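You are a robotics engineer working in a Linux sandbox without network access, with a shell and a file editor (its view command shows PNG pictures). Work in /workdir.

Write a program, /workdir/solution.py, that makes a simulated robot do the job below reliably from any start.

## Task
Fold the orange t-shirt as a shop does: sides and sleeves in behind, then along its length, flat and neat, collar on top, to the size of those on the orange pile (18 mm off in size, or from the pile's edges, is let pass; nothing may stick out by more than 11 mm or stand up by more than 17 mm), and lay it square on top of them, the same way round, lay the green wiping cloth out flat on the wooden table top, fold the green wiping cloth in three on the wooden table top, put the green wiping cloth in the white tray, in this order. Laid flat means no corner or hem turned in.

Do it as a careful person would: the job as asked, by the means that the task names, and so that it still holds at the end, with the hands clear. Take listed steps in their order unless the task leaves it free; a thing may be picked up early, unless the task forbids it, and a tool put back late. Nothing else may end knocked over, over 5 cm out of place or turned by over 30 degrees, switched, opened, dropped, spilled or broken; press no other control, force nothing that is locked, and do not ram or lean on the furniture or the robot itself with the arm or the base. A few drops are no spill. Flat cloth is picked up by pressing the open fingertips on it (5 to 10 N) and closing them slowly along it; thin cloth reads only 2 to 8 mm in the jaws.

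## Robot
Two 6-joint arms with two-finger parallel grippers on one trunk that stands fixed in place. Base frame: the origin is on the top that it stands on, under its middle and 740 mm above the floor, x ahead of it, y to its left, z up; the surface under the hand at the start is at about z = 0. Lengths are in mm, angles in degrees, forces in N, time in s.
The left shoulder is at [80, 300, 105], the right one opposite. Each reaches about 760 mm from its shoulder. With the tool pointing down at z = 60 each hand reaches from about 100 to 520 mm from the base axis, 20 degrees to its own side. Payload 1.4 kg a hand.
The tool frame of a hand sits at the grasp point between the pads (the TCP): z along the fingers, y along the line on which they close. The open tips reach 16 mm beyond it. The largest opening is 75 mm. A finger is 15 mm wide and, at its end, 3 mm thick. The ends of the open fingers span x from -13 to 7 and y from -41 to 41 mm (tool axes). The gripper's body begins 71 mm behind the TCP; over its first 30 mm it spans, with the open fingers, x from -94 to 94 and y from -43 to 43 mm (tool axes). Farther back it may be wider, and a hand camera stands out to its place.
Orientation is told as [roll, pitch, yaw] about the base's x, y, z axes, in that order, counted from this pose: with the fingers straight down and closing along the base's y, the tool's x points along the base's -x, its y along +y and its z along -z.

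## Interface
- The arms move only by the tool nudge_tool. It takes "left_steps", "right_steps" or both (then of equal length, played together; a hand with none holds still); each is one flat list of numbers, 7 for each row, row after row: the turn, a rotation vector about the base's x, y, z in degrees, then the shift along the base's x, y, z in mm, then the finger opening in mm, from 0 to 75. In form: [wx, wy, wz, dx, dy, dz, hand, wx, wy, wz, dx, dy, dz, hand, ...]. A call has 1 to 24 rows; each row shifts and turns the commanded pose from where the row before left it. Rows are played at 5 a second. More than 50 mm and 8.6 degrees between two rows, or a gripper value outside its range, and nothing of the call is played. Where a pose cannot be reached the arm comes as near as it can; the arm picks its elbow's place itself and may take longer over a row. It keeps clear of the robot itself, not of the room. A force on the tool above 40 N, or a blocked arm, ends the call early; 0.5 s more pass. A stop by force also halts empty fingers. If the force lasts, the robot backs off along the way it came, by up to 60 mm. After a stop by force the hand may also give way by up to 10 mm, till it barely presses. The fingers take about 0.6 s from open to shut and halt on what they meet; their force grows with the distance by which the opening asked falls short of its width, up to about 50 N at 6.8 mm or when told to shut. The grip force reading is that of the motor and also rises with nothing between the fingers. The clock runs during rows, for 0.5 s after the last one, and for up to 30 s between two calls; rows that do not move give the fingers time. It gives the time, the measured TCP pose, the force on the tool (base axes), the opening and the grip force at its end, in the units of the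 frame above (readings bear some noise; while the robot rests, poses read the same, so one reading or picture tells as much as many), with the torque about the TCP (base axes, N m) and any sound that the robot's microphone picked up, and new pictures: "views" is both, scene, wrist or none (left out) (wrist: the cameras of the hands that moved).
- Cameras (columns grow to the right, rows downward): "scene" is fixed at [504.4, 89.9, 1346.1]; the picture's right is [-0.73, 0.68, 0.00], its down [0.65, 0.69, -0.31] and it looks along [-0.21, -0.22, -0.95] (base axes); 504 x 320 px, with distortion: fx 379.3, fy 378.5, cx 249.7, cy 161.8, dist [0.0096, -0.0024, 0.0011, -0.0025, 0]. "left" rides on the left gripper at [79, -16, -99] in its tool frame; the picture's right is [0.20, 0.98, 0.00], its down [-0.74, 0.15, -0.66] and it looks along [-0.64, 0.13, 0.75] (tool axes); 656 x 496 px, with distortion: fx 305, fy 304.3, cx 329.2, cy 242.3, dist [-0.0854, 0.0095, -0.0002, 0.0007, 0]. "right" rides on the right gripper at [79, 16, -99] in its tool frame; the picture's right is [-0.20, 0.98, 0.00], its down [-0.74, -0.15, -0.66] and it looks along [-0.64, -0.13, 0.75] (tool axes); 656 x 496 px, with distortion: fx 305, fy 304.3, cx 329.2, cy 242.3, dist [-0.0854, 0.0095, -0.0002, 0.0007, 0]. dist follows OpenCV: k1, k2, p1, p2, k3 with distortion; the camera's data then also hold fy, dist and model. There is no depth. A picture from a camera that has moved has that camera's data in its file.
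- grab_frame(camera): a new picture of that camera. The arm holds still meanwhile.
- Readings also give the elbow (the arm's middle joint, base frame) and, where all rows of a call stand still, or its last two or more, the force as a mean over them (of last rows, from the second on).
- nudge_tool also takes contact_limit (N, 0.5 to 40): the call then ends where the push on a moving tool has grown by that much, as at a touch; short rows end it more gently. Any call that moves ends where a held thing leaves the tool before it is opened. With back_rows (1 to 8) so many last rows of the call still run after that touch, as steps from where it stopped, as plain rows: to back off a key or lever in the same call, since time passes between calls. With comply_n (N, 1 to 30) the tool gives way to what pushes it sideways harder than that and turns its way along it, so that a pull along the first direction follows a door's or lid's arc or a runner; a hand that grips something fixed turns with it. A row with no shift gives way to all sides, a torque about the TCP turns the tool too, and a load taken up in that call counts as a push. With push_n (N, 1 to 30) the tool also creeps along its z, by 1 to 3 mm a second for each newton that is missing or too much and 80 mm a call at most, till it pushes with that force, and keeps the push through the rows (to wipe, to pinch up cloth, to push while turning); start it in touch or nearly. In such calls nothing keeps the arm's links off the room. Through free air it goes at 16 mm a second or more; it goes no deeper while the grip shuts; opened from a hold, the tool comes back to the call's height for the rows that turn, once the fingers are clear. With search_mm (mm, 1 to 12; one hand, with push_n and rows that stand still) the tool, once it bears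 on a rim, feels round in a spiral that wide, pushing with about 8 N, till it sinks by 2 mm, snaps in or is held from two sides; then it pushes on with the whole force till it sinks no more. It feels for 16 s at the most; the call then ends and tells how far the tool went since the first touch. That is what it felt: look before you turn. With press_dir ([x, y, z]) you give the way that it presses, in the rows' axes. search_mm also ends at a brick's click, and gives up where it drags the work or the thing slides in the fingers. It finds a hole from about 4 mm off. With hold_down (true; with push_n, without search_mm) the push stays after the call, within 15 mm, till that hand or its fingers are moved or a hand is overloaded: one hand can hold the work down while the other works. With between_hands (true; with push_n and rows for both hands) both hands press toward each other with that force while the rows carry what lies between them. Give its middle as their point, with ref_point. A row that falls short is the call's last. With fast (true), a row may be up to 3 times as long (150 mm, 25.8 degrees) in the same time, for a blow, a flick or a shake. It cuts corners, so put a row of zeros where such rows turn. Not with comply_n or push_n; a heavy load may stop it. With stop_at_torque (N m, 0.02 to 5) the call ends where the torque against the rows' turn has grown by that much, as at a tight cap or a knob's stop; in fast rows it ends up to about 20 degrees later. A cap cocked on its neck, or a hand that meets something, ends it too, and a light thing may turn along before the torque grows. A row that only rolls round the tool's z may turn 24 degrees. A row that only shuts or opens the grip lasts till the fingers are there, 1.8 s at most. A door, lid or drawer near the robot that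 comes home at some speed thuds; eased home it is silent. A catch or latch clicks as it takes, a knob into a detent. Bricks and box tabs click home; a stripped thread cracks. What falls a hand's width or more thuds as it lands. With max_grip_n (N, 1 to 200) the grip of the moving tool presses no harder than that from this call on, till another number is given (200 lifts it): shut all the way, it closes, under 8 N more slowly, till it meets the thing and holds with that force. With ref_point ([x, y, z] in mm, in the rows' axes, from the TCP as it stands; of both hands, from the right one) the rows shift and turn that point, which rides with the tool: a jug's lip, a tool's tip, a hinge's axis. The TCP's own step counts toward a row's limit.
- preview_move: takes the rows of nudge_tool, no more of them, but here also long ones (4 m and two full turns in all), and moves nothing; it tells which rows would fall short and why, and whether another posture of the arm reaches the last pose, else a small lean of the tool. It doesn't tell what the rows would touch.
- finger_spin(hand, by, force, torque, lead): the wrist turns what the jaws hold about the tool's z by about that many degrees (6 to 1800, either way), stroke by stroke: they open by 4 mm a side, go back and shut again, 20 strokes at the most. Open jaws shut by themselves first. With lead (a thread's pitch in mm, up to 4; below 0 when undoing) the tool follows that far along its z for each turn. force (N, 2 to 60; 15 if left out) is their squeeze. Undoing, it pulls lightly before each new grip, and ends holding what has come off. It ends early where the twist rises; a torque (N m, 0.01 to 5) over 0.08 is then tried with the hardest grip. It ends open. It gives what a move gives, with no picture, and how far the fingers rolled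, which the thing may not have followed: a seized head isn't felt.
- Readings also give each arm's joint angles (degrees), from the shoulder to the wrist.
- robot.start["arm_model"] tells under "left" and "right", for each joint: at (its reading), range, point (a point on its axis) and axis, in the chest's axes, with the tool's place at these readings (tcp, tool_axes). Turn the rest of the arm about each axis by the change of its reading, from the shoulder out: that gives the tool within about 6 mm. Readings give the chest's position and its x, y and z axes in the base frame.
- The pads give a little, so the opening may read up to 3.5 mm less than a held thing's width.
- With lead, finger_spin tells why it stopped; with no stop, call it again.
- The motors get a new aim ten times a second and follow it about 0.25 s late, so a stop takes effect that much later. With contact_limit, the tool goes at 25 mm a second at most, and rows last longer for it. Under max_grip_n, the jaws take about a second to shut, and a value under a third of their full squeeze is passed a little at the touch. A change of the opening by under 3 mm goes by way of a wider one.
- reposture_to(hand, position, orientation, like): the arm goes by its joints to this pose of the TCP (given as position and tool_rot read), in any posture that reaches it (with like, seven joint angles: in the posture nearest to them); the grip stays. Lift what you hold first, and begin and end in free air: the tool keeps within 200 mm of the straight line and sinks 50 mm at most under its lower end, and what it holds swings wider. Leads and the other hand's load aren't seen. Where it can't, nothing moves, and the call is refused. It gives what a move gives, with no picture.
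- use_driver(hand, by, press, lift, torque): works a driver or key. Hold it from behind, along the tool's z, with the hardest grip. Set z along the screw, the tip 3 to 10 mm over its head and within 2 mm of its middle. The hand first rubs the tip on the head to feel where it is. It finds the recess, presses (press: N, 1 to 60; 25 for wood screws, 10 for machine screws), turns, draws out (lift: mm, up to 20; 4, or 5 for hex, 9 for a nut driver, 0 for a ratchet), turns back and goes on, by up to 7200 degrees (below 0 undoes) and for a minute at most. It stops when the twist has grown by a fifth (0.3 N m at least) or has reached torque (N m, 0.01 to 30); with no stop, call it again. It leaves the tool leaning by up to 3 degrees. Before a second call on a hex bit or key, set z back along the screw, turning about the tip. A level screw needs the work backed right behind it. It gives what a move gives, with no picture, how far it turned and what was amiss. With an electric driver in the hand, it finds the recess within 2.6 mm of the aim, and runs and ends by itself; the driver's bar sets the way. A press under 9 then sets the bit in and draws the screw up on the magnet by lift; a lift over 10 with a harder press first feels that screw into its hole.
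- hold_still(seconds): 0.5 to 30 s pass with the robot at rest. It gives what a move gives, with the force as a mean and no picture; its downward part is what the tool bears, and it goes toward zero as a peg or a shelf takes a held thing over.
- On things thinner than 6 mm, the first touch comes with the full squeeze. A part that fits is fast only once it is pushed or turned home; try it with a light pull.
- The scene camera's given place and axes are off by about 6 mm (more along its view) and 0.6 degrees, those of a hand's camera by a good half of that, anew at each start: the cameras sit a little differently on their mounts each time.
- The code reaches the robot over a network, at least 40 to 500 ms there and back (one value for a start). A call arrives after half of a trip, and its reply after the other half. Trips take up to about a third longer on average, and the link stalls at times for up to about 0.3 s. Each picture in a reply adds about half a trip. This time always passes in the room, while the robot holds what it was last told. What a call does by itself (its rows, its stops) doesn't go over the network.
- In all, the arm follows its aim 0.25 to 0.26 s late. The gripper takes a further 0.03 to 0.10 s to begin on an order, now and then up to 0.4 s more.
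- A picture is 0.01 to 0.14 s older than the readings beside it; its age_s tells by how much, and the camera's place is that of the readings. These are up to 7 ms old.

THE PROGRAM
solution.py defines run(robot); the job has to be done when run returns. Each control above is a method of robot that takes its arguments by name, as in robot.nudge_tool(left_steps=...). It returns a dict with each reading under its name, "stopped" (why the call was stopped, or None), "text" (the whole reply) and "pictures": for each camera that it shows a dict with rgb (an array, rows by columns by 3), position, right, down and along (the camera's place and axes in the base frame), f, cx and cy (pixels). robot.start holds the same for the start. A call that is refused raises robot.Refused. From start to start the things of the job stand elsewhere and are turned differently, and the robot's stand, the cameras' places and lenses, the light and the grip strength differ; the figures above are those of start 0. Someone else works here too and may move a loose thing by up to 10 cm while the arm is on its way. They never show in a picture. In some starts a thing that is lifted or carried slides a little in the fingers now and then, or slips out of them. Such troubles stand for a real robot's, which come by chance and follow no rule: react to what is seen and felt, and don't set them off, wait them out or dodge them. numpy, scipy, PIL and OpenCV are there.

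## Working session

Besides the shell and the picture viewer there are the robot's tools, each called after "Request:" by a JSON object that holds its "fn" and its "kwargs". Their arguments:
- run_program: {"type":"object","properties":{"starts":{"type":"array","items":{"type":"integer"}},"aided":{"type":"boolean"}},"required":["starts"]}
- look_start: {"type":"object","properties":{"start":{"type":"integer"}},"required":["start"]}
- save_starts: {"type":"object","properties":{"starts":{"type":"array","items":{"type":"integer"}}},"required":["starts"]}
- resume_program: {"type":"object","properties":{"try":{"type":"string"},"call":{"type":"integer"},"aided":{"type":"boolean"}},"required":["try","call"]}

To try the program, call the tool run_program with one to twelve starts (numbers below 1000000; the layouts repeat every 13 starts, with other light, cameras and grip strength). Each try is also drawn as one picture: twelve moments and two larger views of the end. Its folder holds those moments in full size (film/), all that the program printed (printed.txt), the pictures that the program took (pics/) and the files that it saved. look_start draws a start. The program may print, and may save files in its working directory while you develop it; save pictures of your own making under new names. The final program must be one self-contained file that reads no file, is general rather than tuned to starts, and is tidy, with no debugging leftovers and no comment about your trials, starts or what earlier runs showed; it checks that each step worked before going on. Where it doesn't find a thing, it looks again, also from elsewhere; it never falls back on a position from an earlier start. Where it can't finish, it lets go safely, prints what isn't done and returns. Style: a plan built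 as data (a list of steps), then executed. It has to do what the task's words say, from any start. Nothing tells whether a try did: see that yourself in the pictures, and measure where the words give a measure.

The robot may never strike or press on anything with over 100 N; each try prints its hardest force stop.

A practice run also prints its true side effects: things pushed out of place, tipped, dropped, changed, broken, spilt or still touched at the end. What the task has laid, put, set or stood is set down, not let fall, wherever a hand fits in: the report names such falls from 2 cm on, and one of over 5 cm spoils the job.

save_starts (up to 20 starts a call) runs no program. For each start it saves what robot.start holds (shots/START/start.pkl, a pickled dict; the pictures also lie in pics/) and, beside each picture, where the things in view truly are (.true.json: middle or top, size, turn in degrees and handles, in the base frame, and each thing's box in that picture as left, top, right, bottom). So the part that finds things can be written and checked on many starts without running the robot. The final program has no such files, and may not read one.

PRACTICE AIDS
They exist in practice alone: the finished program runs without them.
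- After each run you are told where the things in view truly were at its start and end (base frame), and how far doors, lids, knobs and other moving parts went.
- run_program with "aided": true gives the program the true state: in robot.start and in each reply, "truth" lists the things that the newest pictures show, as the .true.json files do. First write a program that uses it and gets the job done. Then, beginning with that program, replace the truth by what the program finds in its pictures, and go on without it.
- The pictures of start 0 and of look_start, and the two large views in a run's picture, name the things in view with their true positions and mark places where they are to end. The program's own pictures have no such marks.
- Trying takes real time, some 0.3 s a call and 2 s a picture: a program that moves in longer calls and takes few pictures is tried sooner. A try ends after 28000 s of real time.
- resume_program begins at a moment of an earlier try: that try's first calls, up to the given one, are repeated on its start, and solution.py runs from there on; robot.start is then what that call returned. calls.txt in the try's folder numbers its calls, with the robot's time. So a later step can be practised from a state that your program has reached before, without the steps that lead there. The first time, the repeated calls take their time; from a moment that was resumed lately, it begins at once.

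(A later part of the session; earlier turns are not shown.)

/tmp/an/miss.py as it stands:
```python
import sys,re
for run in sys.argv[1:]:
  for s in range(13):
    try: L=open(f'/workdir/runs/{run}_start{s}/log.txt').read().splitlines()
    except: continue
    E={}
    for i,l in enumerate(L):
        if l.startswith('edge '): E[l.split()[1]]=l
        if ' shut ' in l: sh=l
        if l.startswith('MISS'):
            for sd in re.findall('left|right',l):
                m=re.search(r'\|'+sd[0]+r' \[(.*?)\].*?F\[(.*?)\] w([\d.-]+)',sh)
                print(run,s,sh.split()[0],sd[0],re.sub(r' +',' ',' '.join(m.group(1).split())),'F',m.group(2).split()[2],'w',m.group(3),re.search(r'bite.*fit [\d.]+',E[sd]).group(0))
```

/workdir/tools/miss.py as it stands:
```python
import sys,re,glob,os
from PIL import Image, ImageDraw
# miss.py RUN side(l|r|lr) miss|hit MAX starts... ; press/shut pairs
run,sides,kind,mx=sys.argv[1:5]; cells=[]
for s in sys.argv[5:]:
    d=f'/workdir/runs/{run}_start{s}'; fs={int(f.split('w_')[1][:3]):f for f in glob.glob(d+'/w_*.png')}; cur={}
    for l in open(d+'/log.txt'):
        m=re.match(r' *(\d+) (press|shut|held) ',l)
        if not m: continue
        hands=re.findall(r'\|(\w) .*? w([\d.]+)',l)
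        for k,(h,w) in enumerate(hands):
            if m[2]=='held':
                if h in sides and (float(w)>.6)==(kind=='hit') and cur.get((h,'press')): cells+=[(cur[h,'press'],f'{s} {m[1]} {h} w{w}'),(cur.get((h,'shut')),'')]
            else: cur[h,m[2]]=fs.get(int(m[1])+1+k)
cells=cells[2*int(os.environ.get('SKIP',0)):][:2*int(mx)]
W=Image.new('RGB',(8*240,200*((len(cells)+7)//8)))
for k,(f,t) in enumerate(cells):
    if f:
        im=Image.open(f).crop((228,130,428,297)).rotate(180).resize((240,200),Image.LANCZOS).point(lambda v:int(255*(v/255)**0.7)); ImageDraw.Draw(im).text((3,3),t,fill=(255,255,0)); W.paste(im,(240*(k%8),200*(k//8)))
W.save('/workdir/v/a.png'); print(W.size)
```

```bash
cd /workdir; cat src/f_shirt.py; python /tmp/an/miss.py 024 | head -60; cat /tmp/gl.py; cat tools/mk.sh
```

```text
# --------------------------------------------------------------- the shirt

PILE_OUTLINE = ((122, 88), (100, 96), (50, 103), (-10, 107), (-75, 108), (-102, 98), (-120, 84))
PILE_TOP, PACKET_THICKNESS = 41.0, 24.0
STRIP_Z, PACKET_Z = 7.0, 10.0
HALF_WIDTH = 97.0
CUFF = Touch(outside=12, thickness=3, scoop=10)
SHOULDER = Touch(outside=10, thickness=6, scoop=15, force=5)
PACKET = Touch(outside=12, thickness=14, scoop=28, lead=2, least=4.2)


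class Job:
    """What is known so far about the things on the table."""

    def __init__(self):
        self.pile = Block("orange", PILE_OUTLINE, 6.0, 33.0)
        self.shirt_at = self.axis = self.green_at = self.tray = None
        self.stacked, self.smoothings, self.lays = False, 0, []

    @property
    def mat(self):
        """Where the green cloth is laid out: slanting to the left as far as the pile leaves room for the left hand."""
        heading = np.interp(self.pile.pose[1], (90, 160), (3, 12))
        return Frame([285, -278] + 165 * along(heading), heading)


def find_shirt(rig, job, level):
    """The shirt's patch on the table map; the pile is found along with it."""
    pile = job.pile

    def shirt_in(picture):
        eye = picture.position
        above = eye[:2] + (TABLE.points().reshape(-1, 2) - eye[:2]) * (eye[2] - pile.level) / (eye[2] - level)
        clear = pile.pose is None or pile.distance(above, eye, pile.pose).reshape(TABLE.shape) > 5
        found = picture.patches("orange", level, 100000 if job.shirt_at is None else 30000, clear)
        near = [patch for patch in found if job.shirt_at is None or np.linalg.norm(patch.centre - job.shirt_at) < 200]
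        return near[0] if near else None

    def pile_in(picture):
        inside = picture.mapped(picture.score["orange"] > 0, pile.level) & (shirt.field > 12)
        before = pile.pose
        if pile.search(inside, picture.mapped(picture.wood, pile.level) & ~inside, np.arange(-42, 43, 3)) < 0.25:
            pile.pose = before
            return None
        align(pile, [Sighting(picture, "orange")])
        return pile

    shirt = seek(rig, shirt_in, "the shirt")
    job.shirt_at = shirt.centre
    rig.obstacles[seek(rig, pile_in, "the pile")] = PILE_TOP
    return shirt


def find_axis(rig, job, sign):
    """The shirt, and its axis: from its symmetry while it is spread, later from its folded left edge if that has moved."""
    shirt = find_shirt(rig, job, CLOTH_Z)
    axis, misfit = shirt_frame(shirt) if sign > 0 else (job.axis, 0)
    if sign < 0:
        top = axis.local(shirt.outline)[:, 0].min()
        offset, slope = fit_line([(u, side_of(shirt, axis, top + u, 1) - HALF_WIDTH - 4) for u in np.linspace(70, 440, 12)])
        if max(abs(top), abs(offset), abs(offset + 480 * slope)) > 22:
            axis = Frame(axis.place(top, offset), axis.heading + math.degrees(slope))
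    if job.axis is None or misfit < 3.5 and (sign < 0 or cuff_of(shirt, axis, sign)):
        job.axis = axis
    return shirt, job.axis


def side_is_in(rig, job, sign):
    shirt, axis = find_axis(rig, job, sign)
    log("side", sign, axis.origin, round(axis.heading, 1), profile(shirt, axis))  #dev
    return (axis.local(shirt.outline)[:, 1] * sign).max() < HALF_WIDTH + 26


def fold_edge(rig, line, sign):
    """Offset and slope of a side fold's edge from its line, outward; None if the arm hides too much of it."""
    picture = rig.look("scene")
    local = line.local(picture.on_level(picture.edge_pixels("orange")[0], STRIP_Z)) * [1, sign]
    local = local[(local[:, 0] > 60) & (local[:, 0] < 470) & (np.abs(local[:, 1] - 8) < 38)]
    if len(local) < 18 or np.ptp(local[:, 0]) < 160:
        return None
    offset, slope = fit_line(local)
    return offset + 2, slope


def fold_side(rig, job, sign, drop):
    """Takes a sleeve by its cuff, or else what sticks out most, and lays it over in a low arc, which draws the side along."""
    (shirt, axis), side, short = find_axis(rig, job, sign), "right", 18.0
    cuff, normal = cuff_of(shirt, axis, sign), axis.heading + 90 * sign
    edge = np.mean(cuff, axis=0) if cuff else shirt.outermost(normal)
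    if cuff:
        normal = heading_of(cuff[1] - cuff[0]) + 90 * sign
    grip = Grip(edge, normal, 28, wrap(normal + 90, 180), CUFF)
    pinch(rig, shirt, {side: grip})

    line = Frame(axis.place(0, sign * HALF_WIDTH), axis.heading)
    u, v = line.local(grip.jaws)
    start, z = grip.pose.tip[:2], grip.pose.tip[2]
    end, inward = rig.offsets.to_arm(side, line.place(u, -sign * max(sign * v - short, 20))), -sign * line.axes[1]
    heading = wrap(2 * line.heading - grip.heading)

    def pose(xy, height, share=1.0):
        tool = tool_axes(grip.heading + wrap(heading - grip.heading) * share, 0, sign * 25 * min(1, 1.5 * share))
        return rig.tilted(side, xy, z + height, tool, 0)

    carry(rig, {side: [pose(start + (end - start) * ease(t), 10 + (drop - 3) * t + 0.38 * abs(v) * math.sin(math.pi * t), ease(t))
                       for t in np.linspace(0.1, 1, 10)]})
    for gain in (0.8, 1.0):
        edge = fold_edge(rig, line, sign)
        log("fold edge", edge)  #dev
        if edge is None:
            end = end + inward * short * (gain < 1)
            break
        offset, slope = edge
        end = end + inward * np.clip(2 * gain * (offset + slope * u), -4, 45) - line.axes[0] * np.clip(1.6 * slope * abs(v), -20, 20)
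        carry(rig, {side: [pose(end, drop + 7 * (gain < 1))]}, speed=80)
    rig.move({side: [pose(end, drop)]}, speed=80)
    let_go(rig, {side: heading - 90 * sign}, 20, 55)


def find_strip(rig, job):
    """The shirt with both sides in, its length and its width. The job's axis then runs from its collar to its hem."""
    strip = find_shirt(rig, job, STRIP_Z)
    frame, length, width = box_frame(strip, job.axis.heading)
    check(length > 420 and width < 2 * HALF_WIDTH + 45, "the shirt does not lie in a strip")
    job.axis = Frame(frame.place(-length / 2, 0), frame.heading)
    return strip, length, width


def strip_reach(rig, axis, length, width):
    """How near a strip's shoulder lies to the right arm, and how far its hem from the left one."""
    return (np.linalg.norm(axis.place(42, -width / 2 + 10) - rig.arms["right"].base[:2]),
            np.linalg.norm(axis.place(length - 45, width / 2 - 10) - rig.arms["left"].base[:2]))


def strip_in_reach(rig, job):
    strip, length, width = find_strip(rig, job)
    near, far = strip_reach(rig, job.axis, length, width)
    log("strip", job.axis.origin, round(job.axis.heading, 1), round(length), round(width), "near", round(near), "far", round(far), profile(strip, job.axis))  #dev
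    return near > 187 and far < 690


def swing_strip(rig, job):
    """Slides the hem end of the strip to the left, as far as the pile lets it, till both hands reach both of its ends."""
    _, length, width = find_strip(rig, job)
    pivot, pile = job.axis.place(0.15 * length, 0), job.pile
    for heading in np.arange(0, 24.0):
        goal = Frame(pivot - 0.15 * length * along(heading), heading)
        while strip_reach(rig, goal, length, width)[0] < 208:
            goal = Frame(goal.place(3, 0), heading)
        edge = np.array([goal.place(u, width / 2) for u in np.linspace(0, length, 12)])
        if pile.distance(edge, at_height(pile.pose, 1000), pile.pose).min() < 45 or strip_reach(rig, goal, length, width)[1] < 645:
            break
    start, end = (frame.place(0.75 * length, width / 2 - 25) for frame in (job.axis, goal))
    heading, way = rig.arms["right"].outward((start + end) / 2), end - start + 11 * unit(end - start)
    slide(rig, "right", [(start + way * t, heading + (goal.heading - job.axis.heading) * t) for t in np.linspace(0, 1, 6)], 120)
    job.shirt_at = goal.place(length / 2, 0)


def hem_ahead(rig, side, frame, u, v):
    """How far beyond u a hand's camera sees the hem, by that hand's own readings; None if it does not see it."""
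    sighting = sight(rig, side, "orange")
    local = (frame.local(sighting.cast(STRIP_Z)[0] - sighting.shift) - [u, v]) * [1, HANDED[side]]
    near = local[(np.abs(local[:, 0]) < 38) & (local[:, 1] > -70) & (local[:, 1] < 8), 0]
    return float(np.median(near)) if len(near) >= 25 else None


def fold_length(rig, job, spin=75.0, bite=20, beyond=-2.0, back=30, wider=4.0, release=(30, 30)):
    """Both hands take the shoulders and lay them on the hem."""
    strip, length, _ = find_strip(rig, job)
    frame = job.axis
    grips = {side: CornerGrip(strip, frame, 0, side, back, bite, SHOULDER._replace(lead=2.0 * (side == "left"))) for side in SIDES}
    for grip in grips.values():
        grip.view, grip.within = np.zeros(2), 260.0
    pinch(rig, strip, grips)
    local = {side: frame.local(grip.jaws) for side, grip in grips.items()}
    middle = (side_of(strip, frame, length - 40, 1) - side_of(strip, frame, length - 40, -1)) / 2
    log("jaws", local, middle)  #dev
    hems = {side: rig.offsets.to_arm(side, frame.place(length, middle / 2 + local[side][1] + sign * wider)) for side, sign in HANDED.items()}

    def pose(side, t, lower=0.0):
        start, end = grips[side].pose.tip, hems[side] + (beyond - local[side][0]) * frame.axes[0]
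        z = start[2] + 10 + 16 * t + 80 * max(math.sin(math.pi * t), 0) ** 0.7 - lower
        lean = 30 * min(1, 4 * t) * (1 if side == "right" else min(1, 2.5 * (1 - t) * (not lower)))
        tool = held_tool(side, frame.heading, HANDED[side] * spin * min(1, 2 * t), lean)
        return rig.tilted(side, start[:2] + (end - start[:2]) * ease(t), z, tool, 0)

    carry(rig, {side: [pose(side, t) for t in np.linspace(0, 0.74, 11)[1:]] + [pose(side, 0.83, 22)] * 2 for side in SIDES}, speed=190)
    seen = {side: hem_ahead(rig, side, frame, *frame.local(hems[side])) for side in SIDES}
    log("hem", seen)  #dev
    known = [gap for gap in seen.values() if gap is not None] or [0.0]
    for side, gap in seen.items():
        hems[side] += (np.mean(known) if gap is None else (2 * gap + np.mean(known)) / 3) * frame.axes[0]
    carry(rig, {side: [pose(side, 0.95, 4), pose(side, 1)] for side in SIDES}, speed=120)
    settle(rig, {side: pose(side, 1) for side in SIDES}, frame.heading)
    let_go(rig, {"left": frame.heading, "right": frame.heading - 45}, *release)
    [wrist(rig, s, "landed") for s in SIDES]  #dev
    job.shirt_at = frame.place(0.75 * length, 0)


def find_packet(rig, job):
    """The shirt folded in half, its middle with the heading from fold to collar, its length and its width."""
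    packet = find_shirt(rig, job, PACKET_Z).hull()
    frame, length, width = box_frame(packet, job.axis.heading)
    log("packet", frame.origin, round(frame.heading, 1), round(length), round(width), round(packet.area / length / width, 2))  #dev
    check(abs(length - job.pile.length) < 45 and abs(width - job.pile.width) < 40, "the shirt is not folded to the pile's size")
    return packet, frame, length, width


def is_halved(rig, job):
    return bool(find_packet(rig, job))


def is_turned(rig, job):
    return abs(wrap(find_packet(rig, job)[1].heading - 190)) < 28


def turn_round(rig, job, inside=28, final=384.0):
    """Presses on the packet's fold and tows it through a half circle, so that its collar end comes to face the robot."""
    (_, frame, length, _), radius = find_packet(rig, job), 170.0
    first = 180 + wrap(frame.heading - 90) + 90
    axle, goal = frame.place(inside + radius - length / 2, 0), np.array([378.0, min(-205.0, job.pile.pose[1] - 340)])
    course = heading_of(goal - axle) % 360
    if first > 240 or np.linalg.norm(goal - axle) < 60:
        course = first
    stations = [(axle, a) for a in np.linspace(first, course, 3)]
    stations += [(axle + (goal - axle) * t, course) for t in np.linspace(0.2, 1, 5)]
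    stations += [(goal, a) for a in np.linspace(course, final, 14)[1:]]
    try:
        slide(rig, "right", [(centre + radius * along(a), a - 268) for centre, a in stations], 200)
    finally:
        hand = rig.read("right")
        job.axis = Frame(hand.tip[:2], heading_of(hand.tool[:, 1]) - 10)
        job.shirt_at = job.axis.place(90, 0)


def stack(rig, job, skews=(20, -45), back=40, depth=28, drag=26, drop=14, tension=6, release=(30, 25), pats=0, touch=PACKET):
    """Both hands lift the packet by its shoulders and hem, and draw it out on the pile."""
    packet, frame, length, width = find_packet(rig, job)
    frame = Frame(frame.origin, frame.heading + 180)
    berth = Berth(job.pile, PILE_TOP, PILE_TOP + PACKET_THICKNESS / 2, (-14, 0))
    berth.survey(rig, -81, {"left": 100, "right": -75})
    grips = {side: CornerGrip(packet, frame, -length / 2, side, back, depth / math.cos(math.radians(skew)), touch, skew)
             for side, skew in zip(SIDES, skews)}
    pinch(rig, packet, grips, False)
    tools = {side: turn(UP, -frame.heading) @ grip.pose.tool for side, grip in grips.items()}
    hand_over(rig, grips, frame, length, berth, drag, drop, tools, tension)
    let_go(rig, {side: grip.normal - frame.heading + job.pile.frame.heading for side, grip in grips.items()}, *release)
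    job.stacked, rig.obstacles[job.pile] = True, PILE_TOP + 40
    rig.park({"right": -40})
    snap(rig, "stacked")  #dev
    if pats:
        inspect_pile(rig, job)  #dev
        rig.obstacles[job.pile] = PILE_TOP + 20
        rig.park({"right": -40})
        for spots in ([(u, v) for v in (84, -84) for u in (-90, -45, 0)], [(u, v) for v in (-80, 80) for u in (50, 100)], [(104, v) for v in (40, 0, -40)]):
            pat(rig, "left", [berth.pose(rig, "left", u, v, 8, tool_axes(0)).shifted(0, 18) for u, v in spots], pats)
            snap(rig, "patted")  #dev
        rig.obstacles[job.pile] = PILE_TOP + 40
    inspect_pile(rig, job)  #dev


def is_stacked(rig, job):
    """Whether the shirt was laid on the pile, and nothing orange lies beside that."""
    if not job.stacked:
        return False
    pile = Block("orange", PILE_OUTLINE, 6.0, PILE_TOP + 0.7 * PACKET_THICKNESS)

    def spread(picture):
        found = [patch for patch in picture.patches("orange", pile.level, 3000) if np.linalg.norm(patch.centre - job.pile.pose[:2]) < 600]
        return max((pile.distance(patch.outline, picture.position, job.pile.pose).max() for patch in found), default=None)

    beyond = seek(rig, spread, "the pile")
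    log("beyond the pile", round(beyond))  #dev
    return beyond < 40
024 1 196 r 450.5 -221.8 2.3 F 4. w 1.3 bite 31.0 head -61 tilt (0, 0) normal -151 fit 0.78
024 2 142 r 471. -389.4 -3.3 F 3.3 w 2.6 bite 32.0 head -87 tilt (0, 0) normal -177 fit 1.0
024 2 195 r 456.9 -430.5 -1.8 F 2.9 w 3.8 bite 33.0 head -64 tilt (0, 0) normal -154 fit 1.0
024 3 55 r 525. -391. 6.2 F 7.2 w 0.0 bite 47.0 head -82 tilt (21, 0) normal -172 fit 0.86
024 3 62 r 528.9 -392.6 7.4 F 9.8 w 1.0 bite 37.0 head -82 tilt (24, 0) normal -172 fit 0.72
024 3 69 r 525.9 -391.2 6.7 F 5.9 w 0.0 bite 35.0 head -82 tilt (24, 0) normal -172 fit 0.61
024 3 76 r 526.3 -393.1 6.6 F 6.1 w 0.0 bite 30.0 head -82 tilt (24, 0) normal -172 fit 0.61
024 3 271 l 350.6 -182.1 10.5 F 9.3 w 0.0 bite 34.0 head -77 tilt (30, 0) normal 193 fit 0.96
024 3 278 l 367.9 -191.9 10.8 F 11.1 w 0.3 bite 36.0 head -77 tilt (30, 0) normal 193 fit 0.86
024 3 285 l 366.6 -192.2 10.6 F 9.2 w 0.0 bite 35.0 head -77 tilt (33, 0) normal 193 fit 0.85
024 3 292 l 368.2 -191.2 10.6 F 9.2 w 0.3 bite 35.0 head -77 tilt (30, 0) normal 193 fit 0.86
024 3 305 l 374.6 -198.9 10.8 F 10.6 w 0.1 bite 35.0 head -65 tilt (30, 0) normal 205 fit 0.79
024 4 38 l 327.4 -151.3 8.1 F 6.5 w 0.0 bite 32.0 head -15 tilt (18, 0) normal 75 fit 0.96
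024 4 45 l 327.2 -156.4 8.4 F 6.6 w 0.0 bite 35.0 head -15 tilt (18, 0) normal 75 fit 0.97
024 4 52 l 327.9 -158.9 8.2 F 6.8 w 1.5 bite 38.0 head -15 tilt (18, 0) normal 75 fit 0.95
024 4 149 l 365.9 -188.9 11.8 F 7.3 w 1.9 bite 34.0 head -33 tilt (27, 0) normal 57 fit 0.95
024 4 156 l 372.7 -193.1 11.8 F 6.8 w 0.1 bite 34.0 head -33 tilt (27, 0) normal 57 fit 1.0
024 5 86 l 298.5 -191.4 8.1 F 8.5 w 4.9 bite 32.0 head -82 tilt (27, 0) normal 188 fit 0.99
024 6 38 l 231.1 -164.3 5.6 F 6. w 1.7 bite 43.0 head 1 tilt (30, 0) normal 91 fit 1.0
024 6 63 r 474.3 -180.9 12.6 F 0.6 w 45.1 bite 35.0 head 34 tilt (6, 0) normal -236 fit 0.9
024 7 68 r 386.6 -256.1 -3.5 F 1.5 w 1.2 bite 31.0 head -103 tilt (0, 0) normal -193 fit 0.99
024 7 91 l 320.7 -121.1 4.8 F 5.5 w 1.1 bite 31.0 head -89 tilt (18, 0) normal 181 fit 0.99
024 7 91 r 330.7 -334.3 -0.7 F 4.1 w 0.0 bite 32.0 head -82 tilt (0, 0) normal -172 fit 0.98
024 7 301 l 324.7 -220.7 12.4 F 7.1 w 0.0 bite 26.0 head -49 tilt (33, 0) normal 41 fit 0.79
024 7 424 r 388. -319.6 4.9 F 4.9 w 0.0 bite 32.0 head -78 tilt (0, 0) normal -168 fit 1.0
024 7 431 r 390.6 -307.5 4.8 F 5.3 w 0.0 bite 35.0 head -78 tilt (0, 0) normal -168 fit 0.99
024 8 255 l 400.7 -201.4 14. F 10.6 w 0.1 bite 35.0 head -28 tilt (36, 0) normal 62 fit 0.74
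024 8 291 r 495.6 -186.2 0.9 F 4.8 w 0.0 bite 44 head 18 tilt (6, 0) normal 108 fit 0.92
024 9 121 l 330.4 -134.5 14.1 F 6.3 w 2.2 bite 28 head 6 tilt (6, 5) normal 96 fit 1.0
024 9 224 l 357.4 -226.7 20.5 F 8.7 w 3.6 bite 34.0 head -18 tilt (39, 0) normal 72 fit 0.83
024 10 38 l 361.9 -155. 7.2 F 7.7 w 0.0 bite 32.0 head -12 tilt (36, 0) normal 78 fit 0.99
024 10 80 r 479.7 -430.9 1.3 F 4.5 w 0.1 bite 31.0 head -58 tilt (6, 0) normal -148 fit 0.98
024 10 190 l 305.3 -139.9 6.7 F 7.4 w 0.1 bite 32.0 head 4 tilt (30, 0) normal 94 fit 0.88
024 10 197 l 305. -147.1 7. F 5.3 w 0.0 bite 35.0 head 4 tilt (27, 0) normal 94 fit 0.9
024 10 204 l 299.2 -113. 4.7 F 10.3 w 0.1 bite 37.0 head 4 tilt (30, 0) normal 94 fit 0.93
024 10 211 l 309.5 -152.7 6.9 F 5.6 w 0.1 bite 42.0 head 4 tilt (30, 0) normal 94 fit 0.91
024 10 224 l 288.7 -176.6 7.5 F 8.1 w 0.0 bite 31.0 head -93 tilt (24, 0) normal 177 fit 0.98
024 10 326 r 297.4 -215.7 1.3 F 6.1 w 0.1 bite 32.0 head -17 tilt (0, 0) normal 73 fit 0.98
024 11 26 l 326. -137.6 2.6 F 9.1 w 0.1 bite 19.0 head -10 tilt (36, 0) normal 80 fit 0.68
024 11 131 r 359.6 -209.3 0.6 F 5. w 0.8 bite 34.0 head -1 tilt (0, 0) normal 89 fit 0.98
024 11 163 r 501.2 -382. 3.2 F 4.7 w 0.3 bite 32.0 head -93 tilt (0, 0) normal -183 fit 0.97
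import sys,re
run=sys.argv[1]
for s in sys.argv[2:]:
    L=open(f'/workdir/runs/{run}_start{s}/log.txt').read().split('ROUND',1)
    if len(L)<2: continue
    out=[];lo='';tr=0
    for l in L[1].splitlines():
        if l.startswith('TRUTH'): m=re.search(r"lies_open': ([\d.]+)",l); lo=m.group(1)[1:] if m and m.group(1)[0]=='0' else '1'
        elif l.startswith('STEP'): out.append(f"[{lo}] "+{'lay':'L','fold':'FOLD','bring':'TOW','put':'TRAY'}[l.split()[1]]+l.split('call ')[1].split()[0])
        elif l.startswith('tail'): out.append('t'+l.split()[-1])
        elif l.startswith('way'): out.append(('+' if l.split()[1]=='1' else '-')+('k' if l.endswith("['right']") else ''))
        elif l.startswith('next'): out.append('<'+lo+'>')
        elif l.startswith('taut'): tr=l.split()[2]
        elif ' free ' in l and tr: out.append('w'+tr); tr=0
        elif l.startswith('MISS'): out.append('m'+''.join(x[0] for x in re.findall('left|right',l)))
        elif l.startswith('SETBACK'): out.append('!'+('arms' if 'other arm' in l else 'reach' if 'corner is out of reach' in l else 'twist' if 'twisted' in l else 'shut' if 'shut on' in l else 'slip' if 'slipped' in l or 'left the tool' in l else 'force' if 'force' in l else l[8:24]))
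        elif l.startswith('LEFT'): out.append('|END'+('ok' if '[]' in l else '')+'|')
    print(s,' '.join(out)); print()
#!/bin/bash
# mk.sh starts... : build, then mock
cd /workdir; tools/build.sh a_kin.py b_cam.py c_rig.py d_see.py e_hand.py f_shirt.py g_green.py h_plan.py dev.py ${DRV:-e17.py}
cp solution.py /tmp/sol_keep.py; sed -i -E 's/lay_flat, lies_flat, [0-9]+,/lay_flat, lies_flat, 5,/' solution.py
for s in "$@"; do timeout 280 python3 tools/mock.py $s 2>&1 | tail -5; grep -E "${PAT:-!!|SETBACK|LEFT}" /tmp/mock/log.txt | grep -v "{'lowleft': [-0-9]*}" | cut -c1-230 | head -${N:-24}; done
cp /tmp/sol_keep.py solution.py
```

```bash
cd /workdir; ls runs/024_start10/pics | sed -n 30,90p | tr '\n' ' '; grep -nE "^(18[0-9]|19[0-9]|20[0-9]|21[0-9]) |edge|MISS" runs/024_start10/log.txt | awk -F: '$1>150' | sed -n 1,50p | cut -c1-220; cat /tmp/pv.py
```

```text
092_scene.png 094_left.json 094_left.png 095_right.json 095_right.png 104_right.json 104_right.png 122_scene.json 122_scene.png 128_scene.json 128_scene.png 130_left.json 130_left.png 131_right.json 131_right.png 147_scene.json 147_scene.png 152_scene.json 152_scene.png 154_left.json 154_left.png 155_right.json 155_right.png 171_scene.json 171_scene.png 173_right.json 173_right.png 190_scene.json 190_scene.png 192_right.json 192_right.png 202_scene.json 202_scene.png 205_right.json 205_right.png 215_scene.json 215_scene.png 217_left.json 217_left.png 224_left.json 224_left.png 232_left.json 232_left.png 240_left.json 240_left.png 250_scene.json 250_scene.png 252_left.json 252_left.png 253_right.json 253_right.png 260_left.json 260_left.png 275_scene.json 275_scene.png 277_right.json 277_right.png 293_scene.json 293_scene.png 298_scene.json 298_scene.png 161:edge right TipGrip [ 352.3 -197.9] [ 349.8 -196.4] bite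 32.0 head -68 tilt (0, 0) normal -158 fit 0.82 [22.7  2.9 -6.1  0.6 -1.3 -0. ]
186:edge right TipGrip [ 644.  -120.9] [ 654.1 -122. ] bite 32.0 head 7 tilt (36, 0) normal 97 fit 0.64 [ 24.4   6.  -13.4  -1.3   5.3  -3.7]
196:edge right TipGrip [ 333.2 -194.7] [ 335.  -193.8] bite 32.0 head -19 tilt (0, 0) normal 71 fit 0.99 [22.4  1.9 -3.7 -2.6 -0.3  0.2]
199:180 held     t=290.3 |r [ 297.  -225.2    5. ] err[-5.   0.7 -6. ] rot[-0.4  1.  -0.2] F[ 0.4  1.  -0.6] w1.8 
200:181 carry    t=291.6 |r [ 302.9 -228.5  116.4] err[ 0.9 -2.6 -3.6] rot[-0.8  0.7 -0.2] F[-1.9  0.5 -1.2] w1.8 
201:184 carry    t=298.9 |r [ 283.1 -554.7   18.5] err[-1.9  5.3  2.5] rot[0.2 0.1 0.6] F[-2.5  1.4 -1. ] w1.8 
204:186 above    t=301.6 |l [ 337.9 -124.1   53.6] err[-3.6  1.6  3.5] rot[ 0.2  0.6 -0.7] F[-2.   4.1 -1.2] w41.5 
205:edge left TipGrip [ 340.8 -115.1] [ 341.4 -107.1] bite 32.0 head 4 tilt (30, 0) normal 94 fit 0.88 [36.9  7.5 -8.6 -2.5  6.1 -0.9]
206:189 press    t=304.9 |l [ 304.  -124.7    7.6] err[  8.4 -13.9  23.4] rot[-3.5 -2.6  0.1] F[-1.7  0.9  5.7] w41.4 
207:190 shut     t=307.4 |l [ 305.3 -139.9    6.7] err[10.8 -2.8 29. ] rot[-2.  -3.1  0.3] F[-1.   3.9  7.4] w0.1 
208:191 held     t=308.4 |l [ 307.5 -143.6   14.8] err[0.6 2.9 0.4] rot[0.2 0.  0.1] F[-1.1  3.6 -0.2] w0.1 
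209:MISS ['left']
210:192 free     t=311.1 |l [ 305.2 -132.7   57.5] err[ -0.6  -0.2 -11.8] rot[0.9 0.3 0. ] F[ 0.1  0.2 -1.5] w21.8 
211:193 above    t=312.1 |l [ 343.7 -118.3   55.7] err[ 1.5 -0.2  6.4] rot[-0.8 -0.8  0.4] F[-1.7  3.8 -0.7] w41.8 
212:edge left TipGrip [ 341.4 -107.1] [ 343.  -108.1] bite 35.0 head 4 tilt (27, 0) normal 94 fit 0.9 [40.2  5.9 -9.7 -3.5  5.7 -0.8]
213:196 press    t=315.9 |l [ 303.  -127.     6.7] err[  8.8 -10.7  22.2] rot[-3.1 -2.5  0.1] F[ 0.7 -0.8  6.7] w45.0 
214:197 shut     t=318.4 |l [ 305.  -147.1    7. ] err[11.9 -4.5 28.8] rot[-2.2 -3.1  0.3] F[0.1 4.3 5.3] w0.0 
215:198 held     t=319.4 |l [ 306.9 -145.6   11.2] err[ 1.6  3.3 -3.2] rot[ 0.9  0.1 -0.1] F[-1.3  2.6 -0.6] w0.0 
216:MISS ['left']
217:199 free     t=321.7 |l [ 303.5 -133.1   57.9] err[ -0.8   1.8 -11.5] rot[1.2 0.3 0. ] F[-0.9  1.7 -1.4] w21.9 
218:200 above    t=322.8 |l [ 343.2 -121.    55. ] err[-0.7 -0.3  4.2] rot[-0.6  0.4 -0.3] F[ 1.9 -2.1  1.1] w45.2 
219:edge left TipGrip [ 343.  -108.1] [ 344.1 -111.1] bite 37.0 head 4 tilt (30, 0) normal 94 fit 0.93 [36.8  6.9 -8.3 -3.5  5.5 -0.8]
220:203 press    t=326.4 |l [ 304.8 -126.1    8.2] err[  8.9 -13.4  23.7] rot[-3.3 -2.7  0.1] F[ 0.1 -0.2  5.3] w46.8 
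221:204 shut     t=329.1 |l [ 299.2 -113.     4.7] err[ 4.  29.2 27.3] rot[ 5.2 -1.6 -0.4] F[-3.   7.5 10.3] w0.1 
222:205 held     t=330.4 |l [ 312.4 -147.2   18.5] err[2.5 7.7 4. ] rot[ 1.1 -0.6 -0.2] F[-1.   3.8 -0.6] w0.1 
223:MISS ['left']
224:206 free     t=332.8 |l [ 310.  -138.    58.3] err[  1.1   2.9 -11.2] rot[ 1.  -0.2  0.1] F[0.4 0.3 0.2] w21.9 
225:207 above    t=333.7 |l [ 346.  -127.8   54.9] err[ 0.9 -3.2  4.8] rot[-0.9 -0.7  0.3] F[-0.6  1.5 -0.6] w47.0 
226:edge left TipGrip [ 344.1 -111.1] [ 344.  -110.1] bite 42.0 head 4 tilt (30, 0) normal 94 fit 0.91 [37.5  7.7 -9.2 -3.2  5.7 -0.7]
227:210 press    t=337.1 |l [ 306.6 -133.     8. ] err[ 11.3 -13.7  23.8] rot[-3.5 -2.7  0. ] F[-0.6 -1.   5.7] w51.9 
228:211 shut     t=340.1 |l [ 309.5 -152.7    6.9] err[15.2 -2.8 30. ] rot[-2.  -3.6  0.5] F[-2.3  4.3  5.6] w0.1 
229:212 held     t=341.3 |l [ 313.2 -157.4   18.9] err[3.7 2.3 4.3] rot[-0.1 -0.5  0.1] F[0.2 0.3 0. ] w0.1 
230:MISS ['left']
231:213 free     t=343.5 |l [ 310.1 -145.2   60.1] err[ 1.6  0.6 -9.5] rot[ 0.7 -0.   0.2] F[-0.6 -0.9  0. ] w21.9 
233:215 free     t=347.0 |r [ 285.2 -594.    76. ] err[0.2 2.  1. ] rot[-0.2 -0.2 -0.3] F[-0.4  2.   0.4] w21.9 
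238:219 above    t=353.4 |l [ 308.  -173.7   55.5] err[4.5 1.4 5. ] rot[ 0.1 -0.3  0.3] F[ 0.9 -0.7  1.7] w42.0 |r [ 287.7 -516.2   46.9] err[-5.8 -3.   0.2] rot[-0.   0.5 -0. ] F[-0.3  1.  -0.5] w36.7 
239:edge left TipGrip [ 292.4 -174.6] [ 291.8 -176.2] bite 31.0 head -93 tilt (24, 0) normal 177 fit 0.98 [26.2  2.4 -8.8  3.4  2.8 -4.5]
240:edge right TipGrip [ 285.1 -513.9] [ 285.6 -515. ] bite 26.0 head -86 tilt (0, 0) normal -176 fit 1.0 [24.6 17.6 -4.6  0.4 -0.1  0.6]
244:MISS ['left']
247:edge left TipGrip [ 291.8 -176.2] [ 291.4 -177.9] bite 35.0 head -93 tilt (24, 0) normal 177 fit 0.97 [28.9  2.  -8.8  3.9  3.1 -4.1]
269:edge right TipGrip [ 527.6 -374.9] [ 528.1 -378.3] bite 31.0 head -69 tilt (18, 0) normal -159 fit 0.97 [23.8  6.6 -7.6 -0.3  0.6  0.6]
297:edge left TipGrip [ 349.1 -150.1] [ 346.7 -158. ] bite 32.0 head -75 tilt (24, 0) normal 195 fit 0.83 [ 23.9   3.7 -10.3  -0.3   1.9  -1.3]
298:edge right TipGrip [ 493.1 -454.7] [ 493.1 -455.8] bite 32.0 head -61 tilt (9, 0) normal -151 fit 1.0 [25.1  8.  -4.   0.1  2.3  0.6]
326:edge left TipGrip [ 374.3 -145.8] [ 376.4 -149.3] bite 32.0 head -74 tilt (27, 0) normal 196 fit 0.95 [26.8  3.3 -8.6  0.5  0.8 -1.4]
327:edge right TipGrip [ 504.4 -457.3] [ 503.5 -459.3] bite 32.0 head -60 tilt (12, 0) normal -150 fit 0.94 [27.1  5.  -6.9  1.8  3.7  1.6]
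353:edge right TipGrip [528.9 -71. ] [527.4 -70.7] bite 31.0 head -14 tilt (15, 0) normal 76 fit 0.91 [16.2  1.9 -4.1 -0.2  0.8 -1.8]
363:edge right TipGrip [ 326.3 -184.4] [ 330.3 -181.9] bite 32.0 head -17 tilt (0, 0) normal 73 fit 0.98 [24.7  1.8 -3.9 -2.1 -0.   0.8]
367:MISS ['right']
370:edge right TipGrip [ 330.3 -181.9] [ 324.8 -184.2] bite 35.0 head -17 tilt (0, 0) normal 73 fit 1.0 [29.5  6.8 -1.6 -1.8  0.   2.8]
379:edge left TipGrip [ 339.6 -142.5] [ 338.5 -144.8] bite 31.0 head -18 tilt (27, 0) normal 72 fit 0.87 [15.2  2.  -4.4 -1.8  2.3 -7.1]
import sys
from PIL import Image, ImageDraw
# pv.py W COLS files... raw pictures, wrist ones turned upright
w,cols=int(sys.argv[1]),int(sys.argv[2]); fs=sys.argv[3:]; h=int(w*496/656)
W=Image.new('RGB',(w*cols,h*((len(fs)+cols-1)//cols)))
for k,f in enumerate(fs):
    im=Image.open(f).convert('RGB')
    if 'scene' not in f: im=im.rotate(180)
    im=im.resize((w,h),Image.LANCZOS).point(lambda v:int(255*(v/255)**0.8)); ImageDraw.Draw(im).text((3,3),f.split('/')[-3][9:]+' '+f.split('/')[-1][:-4],fill=(0,0,255)); W.paste(im,(w*(k%cols),h*(k//cols)))
W.save('/workdir/v/a.png'); print(W.size)
```

```bash
cd /workdir; cat src/d_see.py | sed -n 1,400p
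```

```text
# ------------------------------------------------------------------ seeing

TABLE = Grid((-80, 820), (-820, 480), 2.0)
CLOTH_Z = 3.0
FINGER = [(x, y, z) for z, xs, ys in ((16, (4, -10), (0, 3)), (-55, (16, -42), (0, 26)), (-72, (16, -42), (0, 26)))
          for x in xs for y in ys]
GRIPPER_BODY = [(x, y, z) for x in (-40, 15) for y in (-52, 52) for z in (-72, -100)]


class Picture(Camera):
    """A camera's picture with its colours sorted: a score above zero means cloth of that colour."""

    def __init__(self, picture):
        super().__init__(picture)
        smooth = cv2.GaussianBlur(self.rgb.astype(np.float32), (0, 0), 0.6)
        logs = np.log(smooth + 6)
        self.bright = smooth.max(axis=2)
        self.red, self.yellow = logs[..., 0] - logs[..., 1], logs[..., 1] - logs[..., 2]
        warm = self.red[(self.bright > 70) & (self.yellow > 0.2) & (self.red > 0.05)]
        split = 0.38
        for _ in range(4):
            low, high = warm[warm < split], warm[warm >= split]
            if min(len(low), len(high)) > 500:
                split = float(np.clip((np.median(low) + np.median(high)) / 2, 0.32, 0.44))
        lit = np.percentile(self.bright[self.yellow > 0.2], 70) if len(warm) else 150
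        split = split + 0.28 * np.maximum(1 - self.bright / lit, 0)
        self.wood = (self.red > -0.2) & (self.red < split) & (self.yellow > 0.1) & (self.bright > 35)
        tone = np.median((self.red + self.yellow)[self.wood & (self.yellow > 0.22)]) if self.wood.any() else 0.5
        grey = np.minimum(0.62 * tone - self.red - self.yellow, self.red + 0.2)
        white = np.minimum(grey, self.bright / 80 - 1)
        orange = np.minimum(self.red - split, self.yellow - 0.25)
        enclosed = cv2.morphologyEx(cv2.morphologyEx((orange > 0).astype(np.uint8), cv2.MORPH_OPEN, disc(1)), cv2.MORPH_CLOSE, disc(12))
        printed = ndimage.binary_fill_holes(enclosed) & (cv2.dilate((white > -0.2 * tone).astype(np.uint8), disc(3)) > 0)
        self.score = {"orange": np.where(printed, np.maximum(orange, 0.1), orange), "green": -0.2 - self.red,
                      "white": np.minimum(grey, self.bright / 35 - 1)}
        self.hidden = np.zeros(self.wood.shape, np.uint8)

    def hide_gripper(self, pose):
        """Marks what the fingers and the gripper's body cover in a hand camera's picture."""
        parts = [[(x, sign * (pose.opening / 2 + y), z) for x, y, z in FINGER] for sign in (1, -1)] + [GRIPPER_BODY]
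        for part in parts:
            pixels = self.project(pose.tcp + np.array(part) @ pose.tool.T)
            cv2.fillConvexPoly(self.hidden, cv2.convexHull(pixels[pixels[:, 0] > -5000].astype(np.int32)), 1)
        self.hidden = cv2.dilate(self.hidden, disc(9))

    def mount_error(self, hand):
        """How far a hand camera sits from its given place, in the tool's axes, going by the fingertips; None if they are unclear."""
        normals, ends = [], []
        for sign in (1, -1):
            end, inside = (hand.tcp + hand.tool @ [x, sign * (hand.opening / 2 + y), z] for x, y, z in ((5, 1.5, 16), (-6, 5, -8)))
            expected, seed = self.project([end, inside])
            col, row = seed.astype(int)
            dark = self.bright < 0.6 * self.bright[row, col] + 0.4 * np.percentile(self.bright[row - 45:row + 45, col - 45:col + 45], 75)
            labels = ndimage.label(cv2.morphologyEx(dark.astype(np.uint8), cv2.MORPH_OPEN, disc(2)))[0]
            finger = np.argwhere((labels == labels[row, col]) & dark)[:, ::-1]
            near = finger[np.linalg.norm(finger - expected, axis=1) < 32]
            if len(near) < 100:
                return None
            reach = near @ unit(expected - seed)
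            tip = near[reach > reach.max() - 2].mean(axis=0)
            if np.mean(np.linalg.norm(finger - tip, axis=1) < 10) * len(finger) > 125:
                return None
            ray = unit(self.rays(tip)[0])
            normals.append(np.eye(3) - np.outer(ray, ray))
            ends.append(end)
        eye = np.linalg.solve(sum(normals), sum(normal @ end for normal, end in zip(normals, ends)))
        sound = np.linalg.norm(normals[0] @ (eye - ends[0])) < 0.5 and np.linalg.norm(eye - self.position) < 16
        return (eye - self.position) @ hand.tool if sound else None

    def hide_arm(self, skeleton):
        radii = 55 * self.focal[0] / np.linalg.norm(skeleton - self.position, axis=1)
        for pixel, radius in zip(self.project(skeleton), radii):
            cv2.circle(self.hidden, (int(pixel[0]), int(pixel[1])), int(radius), 1, -1)

    def mapped(self, mask, level):
        """A mask of the picture on the table map, without what the robot hides."""
        return TABLE.draw(self, (mask & (self.hidden == 0)).astype(np.uint8), level, cv2.INTER_NEAREST) > 0

    def patches(self, colour, level, least_area, within=True):
        """The areas of that colour on the table map, largest first."""
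        mask = ((TABLE.draw(self, self.score[colour], level) > 0) & within).astype(np.uint8)
        labels, _ = ndimage.label(cv2.morphologyEx(mask, cv2.MORPH_OPEN, disc(1)))
        areas = np.bincount(labels.ravel())[1:] * TABLE.cell ** 2
        return [Patch(labels == k + 1, colour, level) for k in np.argsort(-areas) if areas[k] >= least_area]

    def edge_pixels(self, colour):
        """Pixels where a thing of that colour borders on bare wood, and for each a point just inside it."""
        cloth = cv2.morphologyEx(ndimage.binary_fill_holes(self.score[colour] > 0).astype(np.uint8), cv2.MORPH_OPEN, disc(2))
        wood = self.wood | ((colour == "green") & (self.red > 0.2) & (self.yellow > 0.1))
        wood = cv2.morphologyEx((wood & (cloth == 0)).astype(np.uint8), cv2.MORPH_OPEN, disc(2))
        dark = cv2.dilate(((self.bright < 40) & (self.red < 0.45) & (cloth == 0)).astype(np.uint8), disc(5)) * (colour != "green")
        rim = (cloth > cv2.erode(cloth, disc(1))) & (cv2.dilate(wood, disc(3)) > 0) & (dark == 0) & (self.hidden == 0)
        rows, cols = np.nonzero(rim)
        pixels, slopes = np.column_stack([cols, rows]).astype(float), np.gradient(cv2.GaussianBlur(cloth.astype(np.float32), (0, 0), 3))
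        return pixels, pixels + 20 * np.column_stack([slope[rows, cols] for slope in slopes[::-1]])


def disc(radius):
    return cv2.getStructuringElement(cv2.MORPH_ELLIPSE, (2 * radius + 1, 2 * radius + 1))


class Patch:
    """A connected area on the table map."""

    pose = doubt = np.zeros(0)

    def __init__(self, mask, colour, level, grid=TABLE):
        self.mask, self.colour, self.level, self.grid = ndimage.binary_fill_holes(mask), colour, level, grid
        rows, cols = np.nonzero(self.mask)
        self.points = grid.to_base(np.column_stack([cols, rows]))
        self.area = len(rows) * grid.cell ** 2
        self.centre = self.points.mean(axis=0)
        inside = self.mask.astype(np.uint8)
        contour = max(cv2.findContours(inside, cv2.RETR_EXTERNAL, cv2.CHAIN_APPROX_NONE)[0], key=len)
        self.outline = grid.to_base(contour[:, 0])
        inner, outer = (cv2.distanceTransform(m, cv2.DIST_L2, cv2.DIST_MASK_PRECISE) for m in (inside, 1 - inside))
        self.field = cv2.GaussianBlur(np.where(self.mask, 0.5 - inner, outer - 0.5).astype(float), (0, 0), 1.0) * grid.cell

    def hull(self):
        """The patch with its notches filled."""
        cells = cv2.convexHull(np.round(self.grid.to_cells(self.outline)).astype(np.int32))
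        return Patch(cv2.fillConvexPoly(np.zeros(self.mask.shape, np.uint8), cells, 1) > 0, self.colour, self.level, self.grid)

    def bays(self):
        """The hollows of the outline: for each its depth, its innermost point and the two points between which it lies."""
        ends, count = np.sort(spatial.ConvexHull(self.outline).vertices), len(self.outline)
        for first, last in zip(ends, np.roll(ends, -1)):
            shore = self.outline[(first + np.arange((last - first) % count + 1)) % count]
            depths = np.abs(Frame(shore[0], heading_of(shore[-1] - shore[0])).local(shore)[:, 1])
            yield depths.max(), shore[np.argmax(depths)], shore[[0, -1]]

    def outermost(self, heading):
        reach = self.outline @ along(heading)
        return self.outline[reach > reach.max() - 2].mean(axis=0)

    def distance(self, xy, eye=None, pose=None):
        """How far points lie outside the patch; below zero inside."""
        cells = self.grid.to_cells(np.reshape(xy, (-1, 2)))
        return ndimage.map_coordinates(self.field, [cells[:, 1], cells[:, 0]], order=1, mode="nearest")


class Frame:
    """A place and a heading on the table: u runs along the heading, v to its left."""

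    def __init__(self, origin, heading):
        self.origin, self.heading = np.array(origin, float), wrap(heading)
        self.axes = np.array([along(heading), along(heading + 90)])

    def local(self, xy):
        return (np.asarray(xy) - self.origin) @ self.axes.T

    def place(self, u, v):
        return self.origin + np.array([u, v]) @ self.axes


def fit_line(points):
    """Offset and slope of v over u through the points, heeding outliers little."""
    u, v = np.asarray(points, float).T
    weights = np.ones(len(u))
    for _ in range(6):
        slope, offset = np.polyfit(u, v, 1, w=weights)
        weights = 1 / np.sqrt(1 + ((v - offset - slope * u) / 3) ** 2)
    return offset, slope


def box_frame(patch, heading):
    """The middle and axis of a roughly oblong patch, within 45 degrees of `heading`, its length and its width."""
    centre, _, angle = cv2.minAreaRect(patch.outline.astype(np.float32))
    frame = Frame(centre, heading + wrap(angle - heading, 90))
    for _ in range(2):
        local = frame.local(patch.outline)
        low, high = local[:, 0].min(), local[:, 0].max()
        inset = min(35, (high - low) / 4)
        sides = local[(local[:, 0] > low + inset) & (local[:, 0] < high - inset)]
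        middle = (sides[:, 1].min() + sides[:, 1].max()) / 2
        left, right = fit_line(sides[sides[:, 1] > middle]), fit_line(sides[sides[:, 1] < middle])
        frame = Frame(frame.place((low + high) / 2, (left[0] + right[0]) / 2),
                      frame.heading + math.degrees((left[1] + right[1]) / 2))
    return frame, np.ptp(frame.local(patch.outline)[:, 0]), left[0] - right[0]


class Block:
    """An upright prism on the table whose outline is known and whose pose (x, y, heading) is sought."""

    doubt = np.array([25.0, 25.0, 8.0])

    def __init__(self, colour, half_outline, foot, level):
        half = np.array(half_outline, float)
        self.colour, self.foot, self.level = colour, foot, level
        self.shape, self.pose = np.vstack([half, half[::-1] * [1, -1]]), None
        self.length, self.width = np.ptp(self.shape, axis=0)

    @property
    def frame(self):
        return Frame(self.pose[:2], self.pose[2])

    def distance(self, xy, eye, pose):
        """How far points on the top's level lie outside the prism as it looks from the eye."""
        frame = Frame(pose[:2], pose[2])
        eye_xy = frame.local(eye[:2])
        foot = eye_xy + (self.shape - eye_xy) * (eye[2] - self.level) / (eye[2] - self.foot)
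        sides = spatial.ConvexHull(np.vstack([self.shape, foot])).equations
        return (frame.local(xy) @ sides[:, :2].T + sides[:, 2]).max(axis=1)

    def search(self, inside, outside, headings):
        """Takes the pose that best agrees with two masks of the table map; gives the share of it that was seen."""
        evidence = (inside.astype(np.float32) - outside)[::2, ::2]
        reach = int(np.linalg.norm(self.shape, axis=1).max() / (2 * TABLE.cell)) + 10
        best = -math.inf
        for heading in headings:
            cells = reach - (self.shape @ Frame((0, 0), heading).axes)[:, ::-1] / (2 * TABLE.cell)
            body = cv2.fillPoly(np.zeros((2 * reach + 1,) * 2, np.uint8), [np.round(cells).astype(np.int32)], 1)
            ring = cv2.dilate(body, disc(4)) - body
            votes = cv2.filter2D(evidence, -1, body - 0.5 * ring.astype(np.float32), borderType=cv2.BORDER_CONSTANT)
            row, col = np.unravel_index(np.argmax(votes), votes.shape)
            if votes[row, col] / body.sum() > best:
                best, self.pose = votes[row, col] / body.sum(), np.array([*TABLE.to_base([2 * col, 2 * row]), heading])
        return best


class Sighting:
    """The edges of one colour in a picture, as rays from a camera whose pose is only roughly known.

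    A hand camera's error is a shift, which takes the hand's readings to the map, and a turn in the tool's axes about its tip.
    """

    def __init__(self, picture, colour, hand=None, shift=(0, 0), spread=0.0, sag=0.0, skew=(0, 0, 0)):
        self.rays, self.inner_rays = (picture.rays(pixels) if len(pixels) else np.zeros((0, 3)) for pixels in picture.edge_pixels(colour))
        self.picture, self.position, self.spread, self.fit = picture, picture.position, spread, 0.0
        self.pivot, self.axes = (picture.position, np.eye(3)) if hand is None else (hand.tip, hand.tool)
        self.error = np.array([*shift, -sag, *skew], float)
        self.doubt = np.full(6, 1e-3) if hand is None else np.array([spread, spread, 3.0, 1.7, 1.7, 3.0])

    @property
    def shift(self):
        return self.error[:2]

    def corrected(self, error):
        """The camera's place with that error, and by how much it is turned."""
        spin = Rotation.from_rotvec(self.axes @ error[3:], degrees=True).as_matrix()
        return self.pivot + error[:3] + spin @ (self.position - self.pivot), spin

    def cast(self, level, error=None, chosen=slice(None), inner=False):
        """Where the rays meet a level, and the eye that they come from."""
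        eye, spin = self.corrected(self.error if error is None else error)
        rays = (self.inner_rays if inner else self.rays)[chosen] @ spin.T
        return (eye + rays * ((level - eye[2]) / np.minimum(rays[:, 2:], -0.05)))[:, :2], eye

    def close_up(self, patch, xy):
        """A patch as this sighting shows it round a point; what is out of its view stays as it was."""
        grid, camera = Grid(xy[0] + np.array([-100, 100]), xy[1] + np.array([-100, 100]), 1.5), copy.copy(self.picture)
        camera.position, spin = self.corrected(self.error)
        camera.axes = spin @ camera.axes
        seen = grid.draw(camera, 1 - camera.hidden, patch.level, cv2.INTER_NEAREST) > 0
        mask = np.where(seen, grid.draw(camera, camera.score[patch.colour], patch.level) > 0,
                        patch.distance(grid.points()).reshape(grid.shape) < 0)
        return Patch(mask, patch.colour, patch.level, grid) if mask.sum() > 100 else None


def align(thing, sightings, within=260.0, doubt=None):
    """Fits sightings to a patch or a block, as far as they lie `within` reach of their hands. Sets each one's share that fits.

    A block's pose is fitted with them, as far as the doubt about it goes.
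    """
    parts = []
    for sighting in sightings:
        points = sighting.cast(thing.level)[0]
        if len(points) >= 30:
            by_hand = sighting.spread > 0
            far = np.linalg.norm(points - sighting.pivot[:2], axis=1) * by_hand
            gate = 25 + 1.5 * sighting.spread + 0.1 * far
            outside, inside = (thing.distance(*sighting.cast(thing.level, inner=inner), thing.pose) for inner in (False, True))
            chosen = np.nonzero((far < within) & (np.abs(outside) < gate) & (inside < outside))[0]
            if len(chosen) >= 30:
                chosen = chosen[::max(1, len(chosen) // 300)]
                parts.append((sighting, chosen, 1.5 + far[chosen] / 100 + 1.5 * (not by_hand)))
    if not parts:
        return

    def gaps(values, k):
        sighting, chosen, noise = parts[k]
        return thing.distance(*sighting.cast(thing.level, values[6 * k:6 * k + 6], chosen), values[6 * len(parts):]) / noise

    def misfit(values, reach):
        every = [gaps(values, k) for k in range(len(parts))]
        softened = [math.sqrt(40 / len(e)) * np.sign(e) * reach * np.sqrt(np.log1p((e / reach) ** 2)) for e in every]
        return np.concatenate(softened + [(values - prior) / doubt])

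    values = prior = np.concatenate([part[0].error for part in parts] + [thing.pose])
    doubt = np.concatenate([part[0].doubt for part in parts] + [thing.doubt if doubt is None else doubt])
    for reach in (8.0, 3.0, 1.5):
        values = optimize.least_squares(misfit, values, x_scale=doubt, max_nfev=20, args=(reach,)).x
    for k, (sighting, _, _) in enumerate(parts):
        sighting.error, sighting.fit = values[6 * k:6 * k + 6], float(np.mean(np.abs(gaps(values, k)) < 2))
    thing.pose = values[6 * len(parts):]


def shirt_frame(patch):
    """The mirror axis of a spread shirt, from the top of its shoulders toward its hem, and its misfit."""
    outline = patch.outline[::3]

    def misfit(v):
        frame = Frame(patch.centre + v[1] * along(v[0] + 90), v[0])
        return patch.distance(frame.origin + (frame.local(outline) * [1, -1]) @ frame.axes)

    start = min(np.arange(0, 180, 3.0), key=lambda heading: np.abs(misfit([heading, 0])).mean())
    fit = optimize.least_squares(misfit, [start, 0.0], loss="soft_l1", f_scale=3).x
    frame = Frame(patch.centre + fit[1] * along(fit[0] + 90), fit[0])
    local = frame.local(patch.outline)
    if local[np.argmax(np.abs(local[:, 1])), 0] > 0:
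        frame = Frame(frame.origin, frame.heading + 180)
    top = frame.local(patch.outline)[:, 0].min()
    return Frame(frame.place(top, 0), frame.heading), float(np.abs(misfit(fit)).mean())


def cuff_of(patch, frame, sign):
    """The outer tip and the lower corner of the sleeve on the side `sign` of the frame; None if it is not spread out."""
    local = frame.local(patch.outline) * [1, sign]
    body = np.median([side_of(patch, frame, u, sign) for u in np.linspace(0.6, 0.9, 7) * local[:, 0].max()])
    if local[:, 1].max() < max(body + 55, 225):
        return None
    sleeve = local[local[:, 1] > body + 20]
    tip, corner = sleeve[np.argmax(sleeve[:, 1])], sleeve[np.argmax(sleeve @ [1, 0.4])]
    return frame.place(*(tip * [1, sign])), frame.place(*(corner * [1, sign]))


def side_of(patch, frame, u, sign):
    """How far the patch reaches from the frame's axis at u, on the side `sign`."""
    local = frame.local(patch.outline)
    return (local[np.abs(local[:, 0] - u) < 8, 1] * sign).max(initial=-100)
```

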